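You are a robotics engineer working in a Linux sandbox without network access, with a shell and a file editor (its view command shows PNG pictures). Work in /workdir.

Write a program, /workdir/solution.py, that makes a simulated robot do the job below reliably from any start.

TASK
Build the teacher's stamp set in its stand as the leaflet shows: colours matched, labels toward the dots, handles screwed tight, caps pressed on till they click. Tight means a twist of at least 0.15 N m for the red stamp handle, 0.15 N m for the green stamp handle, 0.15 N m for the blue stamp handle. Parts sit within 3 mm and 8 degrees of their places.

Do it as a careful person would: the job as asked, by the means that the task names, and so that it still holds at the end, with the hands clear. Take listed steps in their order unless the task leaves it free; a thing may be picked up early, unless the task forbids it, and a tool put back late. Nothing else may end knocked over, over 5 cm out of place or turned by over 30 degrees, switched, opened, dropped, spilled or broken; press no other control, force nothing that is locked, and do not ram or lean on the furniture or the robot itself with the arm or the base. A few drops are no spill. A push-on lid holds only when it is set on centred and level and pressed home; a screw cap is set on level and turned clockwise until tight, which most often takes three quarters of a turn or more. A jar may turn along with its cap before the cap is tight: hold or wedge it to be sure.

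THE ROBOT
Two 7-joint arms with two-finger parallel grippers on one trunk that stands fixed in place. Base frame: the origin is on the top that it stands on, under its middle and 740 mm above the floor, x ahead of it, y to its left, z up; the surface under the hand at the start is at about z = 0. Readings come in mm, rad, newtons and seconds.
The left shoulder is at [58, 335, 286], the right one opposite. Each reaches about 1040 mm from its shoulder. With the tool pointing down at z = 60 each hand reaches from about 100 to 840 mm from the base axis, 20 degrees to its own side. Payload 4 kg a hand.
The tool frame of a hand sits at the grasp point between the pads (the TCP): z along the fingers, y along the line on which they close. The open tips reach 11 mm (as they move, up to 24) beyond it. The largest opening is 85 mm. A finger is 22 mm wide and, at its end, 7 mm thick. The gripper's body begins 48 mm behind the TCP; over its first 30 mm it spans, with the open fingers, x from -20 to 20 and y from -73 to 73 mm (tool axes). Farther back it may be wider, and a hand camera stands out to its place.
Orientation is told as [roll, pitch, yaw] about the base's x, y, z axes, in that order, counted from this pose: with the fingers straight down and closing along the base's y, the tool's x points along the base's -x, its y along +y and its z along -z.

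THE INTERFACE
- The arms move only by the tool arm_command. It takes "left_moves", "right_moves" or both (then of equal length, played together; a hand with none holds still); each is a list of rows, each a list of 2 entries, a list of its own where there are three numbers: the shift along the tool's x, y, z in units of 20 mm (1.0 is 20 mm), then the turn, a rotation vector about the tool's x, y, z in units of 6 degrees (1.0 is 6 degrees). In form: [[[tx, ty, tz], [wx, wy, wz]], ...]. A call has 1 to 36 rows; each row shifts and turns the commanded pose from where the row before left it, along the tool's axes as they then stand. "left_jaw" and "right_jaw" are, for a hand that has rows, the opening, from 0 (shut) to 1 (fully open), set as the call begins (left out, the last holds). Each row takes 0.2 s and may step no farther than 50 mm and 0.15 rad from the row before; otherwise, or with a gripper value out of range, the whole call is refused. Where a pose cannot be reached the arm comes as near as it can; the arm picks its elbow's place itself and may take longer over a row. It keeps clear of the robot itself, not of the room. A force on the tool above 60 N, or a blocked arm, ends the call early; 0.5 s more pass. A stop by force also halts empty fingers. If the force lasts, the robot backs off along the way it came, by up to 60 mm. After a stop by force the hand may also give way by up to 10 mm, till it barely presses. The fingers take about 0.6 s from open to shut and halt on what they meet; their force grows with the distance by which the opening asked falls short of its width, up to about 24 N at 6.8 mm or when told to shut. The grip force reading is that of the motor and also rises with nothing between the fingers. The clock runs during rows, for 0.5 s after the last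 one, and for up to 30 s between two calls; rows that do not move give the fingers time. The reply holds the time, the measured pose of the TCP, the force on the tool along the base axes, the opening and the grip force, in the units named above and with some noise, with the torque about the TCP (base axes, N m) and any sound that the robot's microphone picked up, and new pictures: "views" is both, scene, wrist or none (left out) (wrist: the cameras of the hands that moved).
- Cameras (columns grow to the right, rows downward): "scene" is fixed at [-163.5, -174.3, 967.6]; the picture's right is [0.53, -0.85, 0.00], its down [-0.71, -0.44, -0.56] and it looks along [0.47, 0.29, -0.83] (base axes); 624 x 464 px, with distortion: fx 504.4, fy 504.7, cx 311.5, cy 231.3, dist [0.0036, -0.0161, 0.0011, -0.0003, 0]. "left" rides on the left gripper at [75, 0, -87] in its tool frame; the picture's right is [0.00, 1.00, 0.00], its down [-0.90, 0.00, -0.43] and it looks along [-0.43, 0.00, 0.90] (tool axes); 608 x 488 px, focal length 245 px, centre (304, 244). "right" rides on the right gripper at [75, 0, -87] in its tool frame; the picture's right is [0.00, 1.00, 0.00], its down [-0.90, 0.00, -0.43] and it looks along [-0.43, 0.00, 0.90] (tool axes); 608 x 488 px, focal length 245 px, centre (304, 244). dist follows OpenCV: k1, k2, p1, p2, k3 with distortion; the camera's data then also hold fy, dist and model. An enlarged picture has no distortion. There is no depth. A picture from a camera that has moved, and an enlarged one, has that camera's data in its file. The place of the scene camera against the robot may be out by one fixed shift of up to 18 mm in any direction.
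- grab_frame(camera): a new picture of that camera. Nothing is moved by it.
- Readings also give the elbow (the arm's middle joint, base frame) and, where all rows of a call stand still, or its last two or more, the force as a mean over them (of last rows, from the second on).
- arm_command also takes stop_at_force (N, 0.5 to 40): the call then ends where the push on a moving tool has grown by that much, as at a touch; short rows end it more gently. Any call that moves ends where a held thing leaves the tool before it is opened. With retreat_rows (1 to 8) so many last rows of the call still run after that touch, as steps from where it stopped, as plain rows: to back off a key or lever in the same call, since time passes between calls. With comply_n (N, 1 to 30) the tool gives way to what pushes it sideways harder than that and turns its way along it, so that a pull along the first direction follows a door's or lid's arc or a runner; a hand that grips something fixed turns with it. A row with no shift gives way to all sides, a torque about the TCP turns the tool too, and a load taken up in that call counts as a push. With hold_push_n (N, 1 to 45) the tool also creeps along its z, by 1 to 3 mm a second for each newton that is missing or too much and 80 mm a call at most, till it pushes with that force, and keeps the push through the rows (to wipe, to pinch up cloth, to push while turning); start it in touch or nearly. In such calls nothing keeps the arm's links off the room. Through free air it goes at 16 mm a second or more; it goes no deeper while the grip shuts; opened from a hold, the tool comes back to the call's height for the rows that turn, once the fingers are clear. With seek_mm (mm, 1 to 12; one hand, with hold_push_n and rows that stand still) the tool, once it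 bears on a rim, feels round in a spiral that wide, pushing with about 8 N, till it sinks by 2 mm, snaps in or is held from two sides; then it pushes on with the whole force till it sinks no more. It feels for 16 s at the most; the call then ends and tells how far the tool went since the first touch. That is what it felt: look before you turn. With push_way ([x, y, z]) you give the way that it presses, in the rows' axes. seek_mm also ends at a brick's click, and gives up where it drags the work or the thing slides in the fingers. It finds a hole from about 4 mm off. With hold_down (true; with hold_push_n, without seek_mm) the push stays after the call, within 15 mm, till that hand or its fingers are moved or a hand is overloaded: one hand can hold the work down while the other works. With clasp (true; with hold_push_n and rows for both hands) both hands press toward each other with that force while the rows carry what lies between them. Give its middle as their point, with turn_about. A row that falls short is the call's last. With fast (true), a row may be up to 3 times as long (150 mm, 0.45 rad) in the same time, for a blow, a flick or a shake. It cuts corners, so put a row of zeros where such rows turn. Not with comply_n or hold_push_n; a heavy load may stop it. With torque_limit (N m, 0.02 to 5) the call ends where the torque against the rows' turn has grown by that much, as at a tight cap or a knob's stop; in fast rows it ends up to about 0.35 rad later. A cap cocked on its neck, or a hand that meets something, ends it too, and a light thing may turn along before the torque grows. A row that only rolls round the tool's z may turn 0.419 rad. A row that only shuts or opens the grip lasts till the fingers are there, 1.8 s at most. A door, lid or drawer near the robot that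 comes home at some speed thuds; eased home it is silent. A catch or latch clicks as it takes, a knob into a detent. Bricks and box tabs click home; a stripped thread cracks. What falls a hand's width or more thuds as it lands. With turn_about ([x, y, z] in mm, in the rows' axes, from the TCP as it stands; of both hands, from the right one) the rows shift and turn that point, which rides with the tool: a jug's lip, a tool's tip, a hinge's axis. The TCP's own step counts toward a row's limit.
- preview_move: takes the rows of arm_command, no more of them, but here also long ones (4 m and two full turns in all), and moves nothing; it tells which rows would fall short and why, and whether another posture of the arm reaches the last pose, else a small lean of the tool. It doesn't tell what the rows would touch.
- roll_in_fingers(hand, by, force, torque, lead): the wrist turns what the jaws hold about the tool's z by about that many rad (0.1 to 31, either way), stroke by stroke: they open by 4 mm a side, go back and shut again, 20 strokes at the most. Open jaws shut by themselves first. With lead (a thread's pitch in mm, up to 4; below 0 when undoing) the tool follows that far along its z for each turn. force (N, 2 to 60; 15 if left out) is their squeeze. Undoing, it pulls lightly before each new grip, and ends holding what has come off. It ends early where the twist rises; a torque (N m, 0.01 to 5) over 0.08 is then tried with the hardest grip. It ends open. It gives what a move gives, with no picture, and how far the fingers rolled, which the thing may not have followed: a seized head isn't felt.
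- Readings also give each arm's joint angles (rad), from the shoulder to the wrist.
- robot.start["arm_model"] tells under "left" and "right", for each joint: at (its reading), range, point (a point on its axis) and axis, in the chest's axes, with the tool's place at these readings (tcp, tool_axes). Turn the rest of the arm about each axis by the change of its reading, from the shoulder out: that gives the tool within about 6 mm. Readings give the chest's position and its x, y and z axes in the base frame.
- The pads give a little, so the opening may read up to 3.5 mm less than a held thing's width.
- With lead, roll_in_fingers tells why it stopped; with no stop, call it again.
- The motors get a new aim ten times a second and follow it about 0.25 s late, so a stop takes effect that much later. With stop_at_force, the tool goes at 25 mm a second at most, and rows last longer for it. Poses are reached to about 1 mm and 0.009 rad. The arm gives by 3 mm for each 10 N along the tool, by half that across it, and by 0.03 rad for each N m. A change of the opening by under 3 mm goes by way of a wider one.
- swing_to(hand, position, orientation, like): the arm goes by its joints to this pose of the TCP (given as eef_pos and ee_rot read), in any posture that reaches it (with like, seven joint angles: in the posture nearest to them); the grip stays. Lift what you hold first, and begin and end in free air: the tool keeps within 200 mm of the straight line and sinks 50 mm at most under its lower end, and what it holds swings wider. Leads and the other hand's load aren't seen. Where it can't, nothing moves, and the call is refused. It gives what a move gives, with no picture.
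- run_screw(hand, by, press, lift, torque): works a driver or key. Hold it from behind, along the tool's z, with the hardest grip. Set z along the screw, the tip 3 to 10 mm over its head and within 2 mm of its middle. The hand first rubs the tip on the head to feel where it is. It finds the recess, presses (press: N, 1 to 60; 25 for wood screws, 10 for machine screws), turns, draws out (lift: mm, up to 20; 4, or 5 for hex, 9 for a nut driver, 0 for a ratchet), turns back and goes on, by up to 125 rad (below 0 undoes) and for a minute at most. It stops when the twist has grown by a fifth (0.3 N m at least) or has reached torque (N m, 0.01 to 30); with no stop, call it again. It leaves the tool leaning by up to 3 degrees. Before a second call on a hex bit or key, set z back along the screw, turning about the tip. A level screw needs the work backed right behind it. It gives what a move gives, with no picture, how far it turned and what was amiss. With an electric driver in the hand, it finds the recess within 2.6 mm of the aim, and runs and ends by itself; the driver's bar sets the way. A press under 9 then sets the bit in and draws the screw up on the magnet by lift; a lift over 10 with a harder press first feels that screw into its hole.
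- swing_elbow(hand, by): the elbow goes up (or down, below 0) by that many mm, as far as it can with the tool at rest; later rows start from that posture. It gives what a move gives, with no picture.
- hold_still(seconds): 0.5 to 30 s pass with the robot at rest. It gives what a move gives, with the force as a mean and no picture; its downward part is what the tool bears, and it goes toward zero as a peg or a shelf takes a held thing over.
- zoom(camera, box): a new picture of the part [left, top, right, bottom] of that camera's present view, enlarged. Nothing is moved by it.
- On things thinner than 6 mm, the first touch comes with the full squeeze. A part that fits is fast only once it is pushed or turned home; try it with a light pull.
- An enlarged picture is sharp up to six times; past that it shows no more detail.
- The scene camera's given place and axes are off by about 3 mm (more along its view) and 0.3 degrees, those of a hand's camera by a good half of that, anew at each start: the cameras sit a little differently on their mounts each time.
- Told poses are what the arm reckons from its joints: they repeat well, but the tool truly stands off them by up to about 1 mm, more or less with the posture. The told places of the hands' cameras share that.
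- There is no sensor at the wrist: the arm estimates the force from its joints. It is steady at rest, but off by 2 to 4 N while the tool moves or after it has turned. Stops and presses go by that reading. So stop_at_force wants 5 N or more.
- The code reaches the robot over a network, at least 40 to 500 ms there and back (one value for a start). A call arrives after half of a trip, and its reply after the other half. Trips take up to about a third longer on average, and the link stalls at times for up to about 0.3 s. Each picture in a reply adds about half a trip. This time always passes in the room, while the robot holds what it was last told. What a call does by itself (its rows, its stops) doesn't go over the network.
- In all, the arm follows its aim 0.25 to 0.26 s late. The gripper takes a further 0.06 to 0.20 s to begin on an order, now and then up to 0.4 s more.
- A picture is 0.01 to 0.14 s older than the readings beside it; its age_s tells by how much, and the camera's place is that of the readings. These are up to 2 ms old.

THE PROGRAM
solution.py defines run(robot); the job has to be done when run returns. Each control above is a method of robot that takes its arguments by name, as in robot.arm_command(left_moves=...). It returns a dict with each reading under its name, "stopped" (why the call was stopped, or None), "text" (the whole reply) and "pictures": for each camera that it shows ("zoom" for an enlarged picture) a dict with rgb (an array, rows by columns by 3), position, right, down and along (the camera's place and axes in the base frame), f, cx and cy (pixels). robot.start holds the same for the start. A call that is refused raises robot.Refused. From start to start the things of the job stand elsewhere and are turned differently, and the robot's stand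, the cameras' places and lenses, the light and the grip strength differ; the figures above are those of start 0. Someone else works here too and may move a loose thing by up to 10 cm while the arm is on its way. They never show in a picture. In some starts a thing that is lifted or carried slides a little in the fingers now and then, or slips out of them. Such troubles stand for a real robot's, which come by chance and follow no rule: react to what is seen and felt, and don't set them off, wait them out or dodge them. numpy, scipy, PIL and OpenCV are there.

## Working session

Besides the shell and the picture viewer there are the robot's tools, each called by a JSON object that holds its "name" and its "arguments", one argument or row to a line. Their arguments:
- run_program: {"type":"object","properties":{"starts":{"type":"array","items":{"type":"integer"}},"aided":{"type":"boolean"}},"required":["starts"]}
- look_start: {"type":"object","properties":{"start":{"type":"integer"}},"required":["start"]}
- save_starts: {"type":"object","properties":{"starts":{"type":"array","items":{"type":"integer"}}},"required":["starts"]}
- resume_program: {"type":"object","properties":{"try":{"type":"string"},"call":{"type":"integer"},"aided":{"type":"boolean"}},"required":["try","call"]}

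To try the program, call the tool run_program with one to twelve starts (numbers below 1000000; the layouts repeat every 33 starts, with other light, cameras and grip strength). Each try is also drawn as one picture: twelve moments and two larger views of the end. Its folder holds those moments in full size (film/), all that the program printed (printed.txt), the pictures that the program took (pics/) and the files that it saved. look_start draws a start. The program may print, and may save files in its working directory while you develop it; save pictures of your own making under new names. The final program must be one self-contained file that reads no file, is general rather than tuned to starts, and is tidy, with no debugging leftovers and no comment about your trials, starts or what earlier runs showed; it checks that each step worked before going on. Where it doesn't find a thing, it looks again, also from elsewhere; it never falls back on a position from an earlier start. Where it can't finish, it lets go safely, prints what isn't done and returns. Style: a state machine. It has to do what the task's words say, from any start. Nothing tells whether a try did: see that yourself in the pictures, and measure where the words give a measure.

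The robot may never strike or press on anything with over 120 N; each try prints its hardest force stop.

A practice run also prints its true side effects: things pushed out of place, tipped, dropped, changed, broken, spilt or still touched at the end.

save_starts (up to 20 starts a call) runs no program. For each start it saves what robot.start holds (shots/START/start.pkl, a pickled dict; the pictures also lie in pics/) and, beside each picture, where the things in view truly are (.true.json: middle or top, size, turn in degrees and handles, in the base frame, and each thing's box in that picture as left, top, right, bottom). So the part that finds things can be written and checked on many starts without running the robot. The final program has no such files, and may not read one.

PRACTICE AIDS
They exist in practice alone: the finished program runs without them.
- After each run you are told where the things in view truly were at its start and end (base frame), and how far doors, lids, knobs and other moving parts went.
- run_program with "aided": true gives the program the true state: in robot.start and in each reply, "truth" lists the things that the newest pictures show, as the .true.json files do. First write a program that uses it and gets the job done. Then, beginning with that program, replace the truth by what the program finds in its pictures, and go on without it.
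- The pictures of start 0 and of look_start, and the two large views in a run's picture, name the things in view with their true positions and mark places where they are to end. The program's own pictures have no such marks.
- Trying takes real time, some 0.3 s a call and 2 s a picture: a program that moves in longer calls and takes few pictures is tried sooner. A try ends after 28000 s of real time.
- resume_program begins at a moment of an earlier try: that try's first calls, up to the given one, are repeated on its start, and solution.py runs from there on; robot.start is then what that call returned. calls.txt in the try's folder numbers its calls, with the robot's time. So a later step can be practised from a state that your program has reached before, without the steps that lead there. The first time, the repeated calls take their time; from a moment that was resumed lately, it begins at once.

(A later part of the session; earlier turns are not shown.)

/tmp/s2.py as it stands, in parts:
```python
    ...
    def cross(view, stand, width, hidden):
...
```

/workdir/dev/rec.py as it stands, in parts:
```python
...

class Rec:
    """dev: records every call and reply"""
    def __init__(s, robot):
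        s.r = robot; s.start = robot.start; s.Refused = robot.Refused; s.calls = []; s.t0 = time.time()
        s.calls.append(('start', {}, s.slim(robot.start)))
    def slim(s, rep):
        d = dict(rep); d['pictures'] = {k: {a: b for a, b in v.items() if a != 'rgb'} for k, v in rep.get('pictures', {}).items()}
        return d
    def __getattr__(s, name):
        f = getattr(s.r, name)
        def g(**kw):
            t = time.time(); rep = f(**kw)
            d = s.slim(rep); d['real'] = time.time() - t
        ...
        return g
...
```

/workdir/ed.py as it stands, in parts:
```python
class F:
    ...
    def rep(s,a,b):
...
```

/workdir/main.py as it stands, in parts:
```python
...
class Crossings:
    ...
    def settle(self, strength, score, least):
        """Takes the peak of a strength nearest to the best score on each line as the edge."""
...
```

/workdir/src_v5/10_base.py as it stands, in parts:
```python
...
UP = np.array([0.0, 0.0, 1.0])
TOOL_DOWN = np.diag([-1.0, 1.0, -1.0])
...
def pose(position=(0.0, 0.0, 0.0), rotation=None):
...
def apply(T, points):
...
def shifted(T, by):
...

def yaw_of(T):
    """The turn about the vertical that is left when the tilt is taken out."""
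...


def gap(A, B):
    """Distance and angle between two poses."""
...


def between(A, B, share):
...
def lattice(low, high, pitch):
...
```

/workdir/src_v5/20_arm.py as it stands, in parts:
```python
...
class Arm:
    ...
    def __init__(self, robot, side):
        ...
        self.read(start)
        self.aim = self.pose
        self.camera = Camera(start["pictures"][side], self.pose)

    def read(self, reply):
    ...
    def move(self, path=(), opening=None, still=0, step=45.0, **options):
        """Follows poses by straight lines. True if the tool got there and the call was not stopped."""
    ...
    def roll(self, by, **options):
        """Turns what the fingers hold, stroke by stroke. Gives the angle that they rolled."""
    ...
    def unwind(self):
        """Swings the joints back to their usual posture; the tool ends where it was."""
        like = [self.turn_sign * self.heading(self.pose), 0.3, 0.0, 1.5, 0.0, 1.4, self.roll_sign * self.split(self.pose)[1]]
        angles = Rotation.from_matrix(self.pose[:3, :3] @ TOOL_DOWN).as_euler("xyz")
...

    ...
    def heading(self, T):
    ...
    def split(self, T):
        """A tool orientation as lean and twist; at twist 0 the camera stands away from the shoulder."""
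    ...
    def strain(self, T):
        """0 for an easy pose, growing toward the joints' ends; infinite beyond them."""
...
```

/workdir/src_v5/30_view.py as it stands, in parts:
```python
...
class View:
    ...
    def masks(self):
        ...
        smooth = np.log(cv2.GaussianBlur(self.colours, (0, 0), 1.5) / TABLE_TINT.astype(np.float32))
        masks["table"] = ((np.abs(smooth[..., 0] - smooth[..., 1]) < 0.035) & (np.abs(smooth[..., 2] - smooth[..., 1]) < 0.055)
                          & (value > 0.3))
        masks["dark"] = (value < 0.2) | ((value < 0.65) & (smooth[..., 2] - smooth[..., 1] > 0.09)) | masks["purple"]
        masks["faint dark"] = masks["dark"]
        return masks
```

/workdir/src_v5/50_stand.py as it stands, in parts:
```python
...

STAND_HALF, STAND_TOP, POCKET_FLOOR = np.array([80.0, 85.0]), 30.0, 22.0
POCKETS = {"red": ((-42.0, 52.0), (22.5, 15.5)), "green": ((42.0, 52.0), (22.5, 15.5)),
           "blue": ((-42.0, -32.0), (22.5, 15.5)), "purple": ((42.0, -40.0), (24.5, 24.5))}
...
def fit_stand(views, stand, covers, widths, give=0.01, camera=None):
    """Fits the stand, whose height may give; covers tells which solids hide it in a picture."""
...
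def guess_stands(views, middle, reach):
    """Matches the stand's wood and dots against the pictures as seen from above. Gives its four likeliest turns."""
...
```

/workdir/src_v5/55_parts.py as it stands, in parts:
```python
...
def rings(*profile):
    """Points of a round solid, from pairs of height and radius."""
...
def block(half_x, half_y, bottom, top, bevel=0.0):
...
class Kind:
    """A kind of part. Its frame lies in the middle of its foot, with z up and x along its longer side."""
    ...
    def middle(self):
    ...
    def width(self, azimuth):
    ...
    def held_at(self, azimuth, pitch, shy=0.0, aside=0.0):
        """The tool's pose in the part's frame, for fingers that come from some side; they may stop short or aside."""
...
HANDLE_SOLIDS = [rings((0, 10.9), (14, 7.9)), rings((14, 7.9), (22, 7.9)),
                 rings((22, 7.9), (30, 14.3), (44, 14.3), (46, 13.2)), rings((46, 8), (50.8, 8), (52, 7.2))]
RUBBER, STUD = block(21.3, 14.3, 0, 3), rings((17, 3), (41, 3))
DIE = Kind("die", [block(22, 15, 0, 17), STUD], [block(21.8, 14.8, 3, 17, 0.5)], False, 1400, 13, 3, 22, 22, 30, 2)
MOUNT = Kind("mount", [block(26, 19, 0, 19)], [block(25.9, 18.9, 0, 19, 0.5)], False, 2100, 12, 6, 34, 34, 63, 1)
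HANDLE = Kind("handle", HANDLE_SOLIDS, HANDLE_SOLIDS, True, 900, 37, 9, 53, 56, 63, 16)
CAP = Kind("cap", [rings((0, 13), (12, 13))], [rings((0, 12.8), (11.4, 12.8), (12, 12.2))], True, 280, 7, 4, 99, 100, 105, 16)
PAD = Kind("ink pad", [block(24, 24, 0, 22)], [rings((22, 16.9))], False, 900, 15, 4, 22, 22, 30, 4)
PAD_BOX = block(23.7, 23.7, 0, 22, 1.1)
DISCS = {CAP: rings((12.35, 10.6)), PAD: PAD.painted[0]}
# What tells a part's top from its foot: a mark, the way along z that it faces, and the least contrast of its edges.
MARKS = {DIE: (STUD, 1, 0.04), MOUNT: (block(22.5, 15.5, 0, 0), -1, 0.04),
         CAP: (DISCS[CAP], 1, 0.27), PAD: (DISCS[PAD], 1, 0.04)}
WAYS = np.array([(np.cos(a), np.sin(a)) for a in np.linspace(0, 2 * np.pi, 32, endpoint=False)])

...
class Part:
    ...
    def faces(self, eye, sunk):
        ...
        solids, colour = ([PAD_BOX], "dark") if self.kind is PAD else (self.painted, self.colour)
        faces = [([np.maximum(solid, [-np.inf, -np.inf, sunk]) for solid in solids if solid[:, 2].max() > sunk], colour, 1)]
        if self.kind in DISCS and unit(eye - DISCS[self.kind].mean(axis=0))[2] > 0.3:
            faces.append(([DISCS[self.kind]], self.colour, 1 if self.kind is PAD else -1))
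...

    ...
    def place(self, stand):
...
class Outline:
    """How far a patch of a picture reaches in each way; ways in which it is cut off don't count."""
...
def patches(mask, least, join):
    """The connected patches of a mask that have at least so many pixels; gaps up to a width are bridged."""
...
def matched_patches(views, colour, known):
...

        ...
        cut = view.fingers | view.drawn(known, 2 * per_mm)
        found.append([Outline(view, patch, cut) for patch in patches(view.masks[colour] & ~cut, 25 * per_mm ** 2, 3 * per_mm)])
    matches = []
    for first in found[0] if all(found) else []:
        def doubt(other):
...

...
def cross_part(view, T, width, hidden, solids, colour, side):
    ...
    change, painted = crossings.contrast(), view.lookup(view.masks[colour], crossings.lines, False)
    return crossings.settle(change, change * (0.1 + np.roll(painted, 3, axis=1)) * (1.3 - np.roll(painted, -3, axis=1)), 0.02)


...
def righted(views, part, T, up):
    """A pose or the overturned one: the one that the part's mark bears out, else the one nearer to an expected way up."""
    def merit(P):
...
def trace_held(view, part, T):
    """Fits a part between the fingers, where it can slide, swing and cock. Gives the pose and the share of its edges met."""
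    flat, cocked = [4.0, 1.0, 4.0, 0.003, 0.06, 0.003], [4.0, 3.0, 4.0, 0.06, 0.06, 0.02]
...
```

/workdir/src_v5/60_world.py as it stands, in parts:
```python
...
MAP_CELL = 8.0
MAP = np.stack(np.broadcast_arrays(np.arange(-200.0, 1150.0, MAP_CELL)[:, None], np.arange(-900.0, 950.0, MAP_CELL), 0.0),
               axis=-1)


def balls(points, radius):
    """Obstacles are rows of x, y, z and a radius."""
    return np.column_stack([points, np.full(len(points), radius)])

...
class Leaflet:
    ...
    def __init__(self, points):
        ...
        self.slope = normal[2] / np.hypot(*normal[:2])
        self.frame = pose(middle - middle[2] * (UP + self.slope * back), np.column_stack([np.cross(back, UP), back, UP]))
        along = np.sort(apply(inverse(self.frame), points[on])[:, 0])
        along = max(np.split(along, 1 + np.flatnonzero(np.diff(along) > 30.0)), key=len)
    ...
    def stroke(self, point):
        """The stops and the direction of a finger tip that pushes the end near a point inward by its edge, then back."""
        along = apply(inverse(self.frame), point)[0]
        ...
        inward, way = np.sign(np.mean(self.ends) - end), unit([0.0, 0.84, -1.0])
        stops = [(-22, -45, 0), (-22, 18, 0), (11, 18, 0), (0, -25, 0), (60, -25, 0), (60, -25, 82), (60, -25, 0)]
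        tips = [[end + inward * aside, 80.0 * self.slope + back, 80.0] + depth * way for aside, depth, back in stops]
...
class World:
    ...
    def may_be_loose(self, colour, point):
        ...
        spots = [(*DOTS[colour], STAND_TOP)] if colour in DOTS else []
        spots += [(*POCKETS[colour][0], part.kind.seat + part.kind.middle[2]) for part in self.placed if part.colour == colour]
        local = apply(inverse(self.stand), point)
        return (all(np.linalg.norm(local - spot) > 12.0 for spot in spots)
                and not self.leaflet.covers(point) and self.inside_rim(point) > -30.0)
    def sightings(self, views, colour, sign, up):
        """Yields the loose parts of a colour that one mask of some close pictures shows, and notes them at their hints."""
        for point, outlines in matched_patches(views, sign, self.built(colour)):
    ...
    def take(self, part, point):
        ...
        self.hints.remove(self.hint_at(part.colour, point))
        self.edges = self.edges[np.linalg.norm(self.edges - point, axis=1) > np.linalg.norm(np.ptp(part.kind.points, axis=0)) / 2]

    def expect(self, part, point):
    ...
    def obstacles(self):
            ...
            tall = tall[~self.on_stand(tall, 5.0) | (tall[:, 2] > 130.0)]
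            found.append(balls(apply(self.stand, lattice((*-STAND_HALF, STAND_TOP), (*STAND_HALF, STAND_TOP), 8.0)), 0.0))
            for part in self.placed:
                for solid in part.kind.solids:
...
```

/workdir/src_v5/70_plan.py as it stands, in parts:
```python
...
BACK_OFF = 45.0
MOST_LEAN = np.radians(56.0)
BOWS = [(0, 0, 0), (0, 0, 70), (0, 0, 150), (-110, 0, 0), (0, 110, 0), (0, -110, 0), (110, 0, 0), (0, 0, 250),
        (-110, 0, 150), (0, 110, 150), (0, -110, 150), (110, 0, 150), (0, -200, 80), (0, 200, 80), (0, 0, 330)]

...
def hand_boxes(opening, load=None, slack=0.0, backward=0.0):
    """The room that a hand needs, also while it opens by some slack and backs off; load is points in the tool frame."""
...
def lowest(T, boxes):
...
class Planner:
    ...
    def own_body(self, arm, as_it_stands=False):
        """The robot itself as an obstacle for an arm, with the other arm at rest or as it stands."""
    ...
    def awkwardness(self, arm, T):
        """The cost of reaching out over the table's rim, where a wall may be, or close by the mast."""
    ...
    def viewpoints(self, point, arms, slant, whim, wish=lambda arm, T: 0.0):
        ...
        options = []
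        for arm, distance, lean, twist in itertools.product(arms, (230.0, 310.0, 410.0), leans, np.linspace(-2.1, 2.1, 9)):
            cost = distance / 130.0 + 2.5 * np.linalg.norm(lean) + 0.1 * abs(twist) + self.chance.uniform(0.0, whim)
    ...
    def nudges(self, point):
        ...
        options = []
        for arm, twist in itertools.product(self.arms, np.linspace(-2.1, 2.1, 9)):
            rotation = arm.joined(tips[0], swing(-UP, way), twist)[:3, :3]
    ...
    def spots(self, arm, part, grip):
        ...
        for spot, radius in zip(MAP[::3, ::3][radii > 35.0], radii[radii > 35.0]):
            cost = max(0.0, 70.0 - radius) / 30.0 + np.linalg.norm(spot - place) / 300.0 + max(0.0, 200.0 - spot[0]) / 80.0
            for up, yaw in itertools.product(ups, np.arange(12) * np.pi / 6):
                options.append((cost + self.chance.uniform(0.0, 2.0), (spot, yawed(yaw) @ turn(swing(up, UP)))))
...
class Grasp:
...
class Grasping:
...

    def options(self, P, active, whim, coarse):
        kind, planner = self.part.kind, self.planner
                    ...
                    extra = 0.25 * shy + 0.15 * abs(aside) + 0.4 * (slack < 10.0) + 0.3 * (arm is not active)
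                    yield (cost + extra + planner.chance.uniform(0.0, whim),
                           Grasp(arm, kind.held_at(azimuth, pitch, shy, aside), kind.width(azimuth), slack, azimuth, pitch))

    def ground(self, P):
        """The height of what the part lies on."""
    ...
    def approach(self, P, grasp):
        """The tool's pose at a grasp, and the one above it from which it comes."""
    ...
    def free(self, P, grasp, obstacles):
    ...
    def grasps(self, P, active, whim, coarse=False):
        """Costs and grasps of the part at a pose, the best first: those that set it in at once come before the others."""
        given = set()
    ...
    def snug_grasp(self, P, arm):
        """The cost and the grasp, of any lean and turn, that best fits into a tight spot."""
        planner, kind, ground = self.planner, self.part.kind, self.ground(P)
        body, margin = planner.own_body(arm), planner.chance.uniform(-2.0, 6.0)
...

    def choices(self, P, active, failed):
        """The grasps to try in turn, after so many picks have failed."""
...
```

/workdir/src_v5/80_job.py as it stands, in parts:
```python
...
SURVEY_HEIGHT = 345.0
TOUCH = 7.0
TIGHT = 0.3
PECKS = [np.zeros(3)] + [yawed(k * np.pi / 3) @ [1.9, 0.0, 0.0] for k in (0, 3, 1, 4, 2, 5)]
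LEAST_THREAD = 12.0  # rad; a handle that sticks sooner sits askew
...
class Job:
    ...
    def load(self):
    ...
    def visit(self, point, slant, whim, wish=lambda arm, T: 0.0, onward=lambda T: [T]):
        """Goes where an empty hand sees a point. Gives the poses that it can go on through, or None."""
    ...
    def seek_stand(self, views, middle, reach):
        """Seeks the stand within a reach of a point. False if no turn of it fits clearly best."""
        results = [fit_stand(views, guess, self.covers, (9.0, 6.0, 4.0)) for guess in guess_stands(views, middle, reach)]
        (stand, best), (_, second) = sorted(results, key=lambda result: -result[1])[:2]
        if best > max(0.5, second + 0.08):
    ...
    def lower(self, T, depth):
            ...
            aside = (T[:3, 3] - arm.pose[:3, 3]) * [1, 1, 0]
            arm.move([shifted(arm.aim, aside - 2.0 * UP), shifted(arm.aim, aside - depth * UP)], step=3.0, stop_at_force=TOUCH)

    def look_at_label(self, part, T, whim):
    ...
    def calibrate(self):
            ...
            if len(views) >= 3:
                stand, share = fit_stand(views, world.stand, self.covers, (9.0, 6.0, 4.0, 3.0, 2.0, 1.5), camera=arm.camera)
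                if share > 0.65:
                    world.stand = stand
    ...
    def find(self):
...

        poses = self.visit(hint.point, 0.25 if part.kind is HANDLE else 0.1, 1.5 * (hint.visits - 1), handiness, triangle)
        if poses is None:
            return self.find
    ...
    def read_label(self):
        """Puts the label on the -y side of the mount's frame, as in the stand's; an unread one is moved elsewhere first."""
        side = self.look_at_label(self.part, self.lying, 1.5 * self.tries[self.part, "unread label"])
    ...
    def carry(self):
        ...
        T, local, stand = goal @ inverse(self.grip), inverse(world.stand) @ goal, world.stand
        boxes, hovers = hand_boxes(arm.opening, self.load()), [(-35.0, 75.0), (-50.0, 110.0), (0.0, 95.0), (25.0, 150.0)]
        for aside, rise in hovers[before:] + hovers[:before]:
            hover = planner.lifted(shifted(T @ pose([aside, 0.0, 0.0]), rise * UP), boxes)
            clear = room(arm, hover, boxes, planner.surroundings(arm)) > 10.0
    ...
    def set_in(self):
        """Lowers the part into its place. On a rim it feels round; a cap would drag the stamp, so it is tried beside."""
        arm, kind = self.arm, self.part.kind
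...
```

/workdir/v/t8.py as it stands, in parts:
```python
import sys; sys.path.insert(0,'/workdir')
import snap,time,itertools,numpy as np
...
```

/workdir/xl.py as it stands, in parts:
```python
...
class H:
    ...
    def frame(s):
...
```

```bash
cd /workdir; cat > v/e1.py <<'EOF'
import sys; sys.path.insert(0,'/workdir')
from ed import F
with F('10_base.py') as f:
    i=f.s.index('def yaw_of'); j=f.s.index('def gap('); y=f.s[i:j]; f.s=f.s[:i]+f.s[j:]
with F('/workdir/dev/rec.py') as f:
    f.rep('class Rec:', y+'class Rec:')
with F('20_arm.py') as f:
    f.between('        like = [self.turn_sign','        self.aim = self.pose\n\n    def in_reach','''        first, last = self.turn_sign * self.heading(self.pose), self.roll_sign * self.split(self.pose)[1]
        angles = Rotation.from_matrix(self.pose[:3, :3] @ TOOL_DOWN).as_euler("xyz")
        with contextlib.suppress(self.robot.Refused):
            self.read(self.robot.swing_to(hand=self.side, position=self.pose[:3, 3].tolist(),
                                          orientation=angles.tolist(),
                                          like=[float(first), 0.3, 0.0, 1.5, 0.0, 1.4, float(last)]))
''')
with F('30_view.py') as f:
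    f.between('        masks["table"] =','        masks["faint dark"]','''        reddish, bluish = smooth[..., 0] - smooth[..., 1], smooth[..., 2] - smooth[..., 1]
        masks["table"] = (np.abs(reddish) < 0.035) & (np.abs(bluish) < 0.055) & (value > 0.3)
        masks["dark"] = (value < 0.2) | ((value < 0.65) & (bluish > 0.09)) | masks["purple"]
''')
with F('50_stand.py') as f:
    f.rep("STAND_HALF, STAND_TOP, POCKET_FLOOR = np.array([80.0, 85.0]), 30.0, 22.0\n","STAND_HALF, STAND_TOP = np.array([80.0, 85.0]), 30.0\n# The middle and the half sides of each pocket, in the stand's frame.\n")
with F('55_parts.py') as f:
    f.between('DIE = Kind("die"','PAD_BOX = ','''DIE = Kind("die", [block(22, 15, 0, 17), STUD], [block(21.8, 14.8, 3, 17, 0.5)],
           round=False, area=1400, waist=13, bite=3, seat=22, rest=22, entry=30, turns=2)
MOUNT = Kind("mount", [block(26, 19, 0, 19)], [block(25.9, 18.9, 0, 19, 0.5)],
             round=False, area=2100, waist=12, bite=6, seat=34, rest=34, entry=63, turns=1)
HANDLE = Kind("handle", HANDLE_SOLIDS, HANDLE_SOLIDS,
              round=True, area=900, waist=37, bite=9, seat=53, rest=56, entry=63, turns=16)
CAP = Kind("cap", [rings((0, 13), (12, 13))], [rings((0, 12.8), (11.4, 12.8), (12, 12.2))],
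           round=True, area=280, waist=7, bite=4, seat=99, rest=100, entry=105, turns=16)
PAD = Kind("ink pad", [block(24, 24, 0, 22)], [rings((22, 16.9))],
           round=False, area=900, waist=15, bite=4, seat=22, rest=22, entry=30, turns=4)
''')
    f.rep('''        faces = [([np.maximum(solid, [-np.inf, -np.inf, sunk]) for solid in solids if solid[:, 2].max() > sunk], colour, 1)]
''','''        bare = [np.maximum(solid, [-np.inf, -np.inf, sunk]) for solid in solids if solid[:, 2].max() > sunk]
        faces = [(bare, colour, 1)]
''')
    f.rep('''        found.append([Outline(view, patch, cut) for patch in patches(view.masks[colour] & ~cut, 25 * per_mm ** 2, 3 * per_mm)])
''','''        found.append([Outline(view, patch, cut)
                      for patch in patches(view.masks[colour] & ~cut, 25 * per_mm ** 2, 3 * per_mm)])
''')
    f.rep('''    return crossings.settle(change, change * (0.1 + np.roll(painted, 3, axis=1)) * (1.3 - np.roll(painted, -3, axis=1)), 0.02)
''','''    inside, outside = np.roll(painted, 3, axis=1), np.roll(painted, -3, axis=1)
    return crossings.settle(change, change * (0.1 + inside) * (1.3 - outside), 0.02)
''')
    f.rep("A pose or the overturned one: the one that the part's mark bears out, else the one nearer to an expected way up.","A pose or the overturned one: that which the part's mark bears out, else that nearer to an expected way up.")
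    f.rep("Fits a part between the fingers, where it can slide, swing and cock. Gives the pose and the share of its edges met.","Fits a part between the fingers, where it can slide, swing and cock. Gives the pose and the share of edges met.")
with F('60_world.py') as f:
    f.between('MAP = np.stack(','\n\ndef balls','''MAP = np.stack(np.broadcast_arrays(np.arange(-200.0, 1150.0, MAP_CELL)[:, None],
                                   np.arange(-900.0, 950.0, MAP_CELL), 0.0), axis=-1)
''')
    f.rep('''        self.frame = pose(middle - middle[2] * (UP + self.slope * back), np.column_stack([np.cross(back, UP), back, UP]))
''','''        foot = middle - middle[2] * (UP + self.slope * back)
        self.frame = pose(foot, np.column_stack([np.cross(back, UP), back, UP]))
''')
    f.rep("The stops and the direction of a finger tip that pushes the end near a point inward by its edge, then back.","The stops and the direction of a finger tip that pushes the end near a point in by its edge, then back.")
    f.rep('''        spots += [(*POCKETS[colour][0], part.kind.seat + part.kind.middle[2]) for part in self.placed if part.colour == colour]
''','''        spots += [(*POCKETS[colour][0], part.kind.seat + part.kind.middle[2])
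                  for part in self.placed if part.colour == colour]
''')
    f.rep("Yields the loose parts of a colour that one mask of some close pictures shows, and notes them at their hints.","Yields the loose parts of a colour that one mask of close pictures shows, and notes them at their hints.")
    f.rep('''        self.edges = self.edges[np.linalg.norm(self.edges - point, axis=1) > np.linalg.norm(np.ptp(part.kind.points, axis=0)) / 2]
''','''        size = np.linalg.norm(np.ptp(part.kind.points, axis=0))
        self.edges = self.edges[np.linalg.norm(self.edges - point, axis=1) > size / 2]
''')
    f.rep('''            found.append(balls(apply(self.stand, lattice((*-STAND_HALF, STAND_TOP), (*STAND_HALF, STAND_TOP), 8.0)), 0.0))
''','''            top = lattice((*-STAND_HALF, STAND_TOP), (*STAND_HALF, STAND_TOP), 8.0)
            found.append(balls(apply(self.stand, top), 0.0))
''')
with F('70_plan.py') as f:
    f.rep("MOST_LEAN = np.radians(56.0)\n","MOST_LEAN = np.radians(56.0)\nTWISTS = np.linspace(-2.1, 2.1, 9)\n")
    f.rep("leans, np.linspace(-2.1, 2.1, 9)):","leans, TWISTS):")
    f.rep("itertools.product(self.arms, np.linspace(-2.1, 2.1, 9)):","itertools.product(self.arms, TWISTS):")
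    f.rep('''            cost = max(0.0, 70.0 - radius) / 30.0 + np.linalg.norm(spot - place) / 300.0 + max(0.0, 200.0 - spot[0]) / 80.0
''','''            cost = (max(0.0, 70.0 - radius) / 30.0 + max(0.0, 200.0 - spot[0]) / 80.0
                    + np.linalg.norm(spot - place) / 300.0)
''')
    f.rep('''                    yield (cost + extra + planner.chance.uniform(0.0, whim),
                           Grasp(arm, kind.held_at(azimuth, pitch, shy, aside), kind.width(azimuth), slack, azimuth, pitch))
''','''                    yield (cost + extra + planner.chance.uniform(0.0, whim),
                           self.grasp(arm, azimuth, pitch, shy, aside, slack))
''')
    f.rep('''    def options(self, P, active, whim, coarse):''','''    def grasp(self, arm, azimuth, pitch, shy, aside, slack=7.0):
        kind = self.part.kind
        azimuth = azimuth if kind.round else np.pi / 2 * round(azimuth / (np.pi / 2))
        return Grasp(arm, kind.held_at(azimuth, pitch, shy, aside), kind.width(azimuth), slack, azimuth, pitch)

    def options(self, P, active, whim, coarse):''')
    f.rep("Costs and grasps of the part at a pose, the best first: those that set it in at once come before the others.","Costs and grasps of the part at a pose, the best first: those that set it in at once before the others.")
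    f.between('''        planner, kind, ground = self.planner, self.part.kind, self.ground(P)''','''    def choices(''','''        planner, ground = self.planner, self.ground(P)
        body, margin = planner.own_body(arm), planner.chance.uniform(-2.0, 6.0)

        def cost(x):
            grasp = self.grasp(arm, *x)
            T, high = self.approach(P, grasp)
            faults = [np.cos(MOST_LEAN + 0.08) + T[2, 2], abs(T[2, 1]) - 0.35,
                      min(arm.strain(T) + arm.strain(high), 5.1) - 5.0,
                      0.05 * (ground + 1.5 - lowest(T, hand_boxes(grasp.width, slack=grasp.slack)))]
            if max(faults) > 0.0:
                return 200.0 + np.maximum(faults, 0.0).sum()
            tightness = [6.0 - self.free(P, grasp, self.things), margin - self.free(P, grasp, body)]
            return (np.maximum(tightness, 0.0) @ [0.6, 2.0] + np.abs(x[2:]) @ [0.2, 0.1]
                    + 0.5 * arm.strain(T) + planner.awkwardness(arm, T))

        bounds = [(-4.0, 4.0), (-2.6, 2.6), (0.0, min(self.part.kind.bite - 1.0, 5.0)), (-7.0, 7.0)]
        best = differential_evolution(cost, bounds, strategy="rand1bin", maxiter=60, popsize=16, mutation=(0.3, 0.8),
                                      recombination=0.9, tol=0.0, seed=planner.chance, polish=False)
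        return best.fun, self.grasp(arm, *best.x)

''')
with F('80_job.py') as f:
    f.rep('''        results = [fit_stand(views, guess, self.covers, (9.0, 6.0, 4.0)) for guess in guess_stands(views, middle, reach)]
''','''        guesses = guess_stands(views, middle, reach)
        results = [fit_stand(views, guess, self.covers, (9.0, 6.0, 4.0)) for guess in guesses]
''')
    f.rep('''            arm.move([shifted(arm.aim, aside - 2.0 * UP), shifted(arm.aim, aside - depth * UP)], step=3.0, stop_at_force=TOUCH)
''','''            arm.move([shifted(arm.aim, aside - down * UP) for down in (2.0, depth)], step=3.0, stop_at_force=TOUCH)
''')
    f.rep('''                stand, share = fit_stand(views, world.stand, self.covers, (9.0, 6.0, 4.0, 3.0, 2.0, 1.5), camera=arm.camera)
''','''                widths = (9.0, 6.0, 4.0, 3.0, 2.0, 1.5)
                stand, share = fit_stand(views, world.stand, self.covers, widths, camera=arm.camera)
''')
    f.rep('''        poses = self.visit(hint.point, 0.25 if part.kind is HANDLE else 0.1, 1.5 * (hint.visits - 1), handiness, triangle)
''','''        slant = 0.25 if part.kind is HANDLE else 0.1
        poses = self.visit(hint.point, slant, 1.5 * (hint.visits - 1), handiness, triangle)
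''')
    f.rep("Puts the label on the -y side of the mount's frame, as in the stand's; an unread one is moved elsewhere first.","Puts the label on the -y side of the mount's frame, as in the stand's; an unread mount is moved first.")
    f.rep('''        boxes, hovers = hand_boxes(arm.opening, self.load()), [(-35.0, 75.0), (-50.0, 110.0), (0.0, 95.0), (25.0, 150.0)]
        for aside, rise in hovers[before:] + hovers[:before]:
''','''        boxes = hand_boxes(arm.opening, self.load())
        for aside, rise in HOVERS[before:] + HOVERS[:before]:
''')
    f.rep("TOUCH = 7.0\nTIGHT = 0.3\n","HOVERS = [(-35.0, 75.0), (-50.0, 110.0), (0.0, 95.0), (25.0, 150.0)]  # beside and above a place\nTOUCH = 7.0          # N\nTIGHT = 0.3          # N m; twice what is asked for, since the wrist's reading is rough\n")
    f.rep("Lowers the part into its place. On a rim it feels round; a cap would drag the stamp, so it is tried beside.","Lowers the part into its place. On a rim it feels round; a cap would drag the stamp, so it pecks instead.")
EOF
python3 v/e1.py; ./build.sh; awk 'length>120 {print FILENAME":"FNR": "$0}' src/*.py; python3 v/t8.py v/snap_015_start110_384.pkl | tail -4
```

```text
src/55_parts.py:296:     """Fits a part between the fingers, where it can slide, swing and cock. Gives the pose and the share of edges met."""
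right 6.9 t [-0.02  0.87 -0.49] c [1.   0.03 0.  ] w 29 things -3 body 3 15
left 9.9 t [-0.09  0.81 -0.57] c [-0.99 -0.11 -0.  ] w 28 things -8 body 5 17
right 3.9 t [ 0.04  0.86 -0.5 ] c [ 1.   -0.05  0.  ] w 29 things 2 body -1 24
left 6.7 t [-0.01  0.82 -0.57] c [-1.   -0.02 -0.  ] w 29 things -2 body 0 18
```

```bash
cd /workdir; python3 - <<'EOF'
import sys; sys.path.insert(0,'/workdir')
from ed import F
with F('55_parts.py') as f:
    f.rep("Fits a part between the fingers, where it can slide, swing and cock. Gives the pose and the share of edges met.","Fits a part between the fingers, where it can slide, swing and cock. Gives its pose and a share of edges.")
with F('60_world.py') as f:
    f.rep("(60, -25, 82)","(60, -25, 80)")
EOF
./build.sh dev log; rm -rf src_v5; cp -r src src_v5
```

```text
(no output)
```

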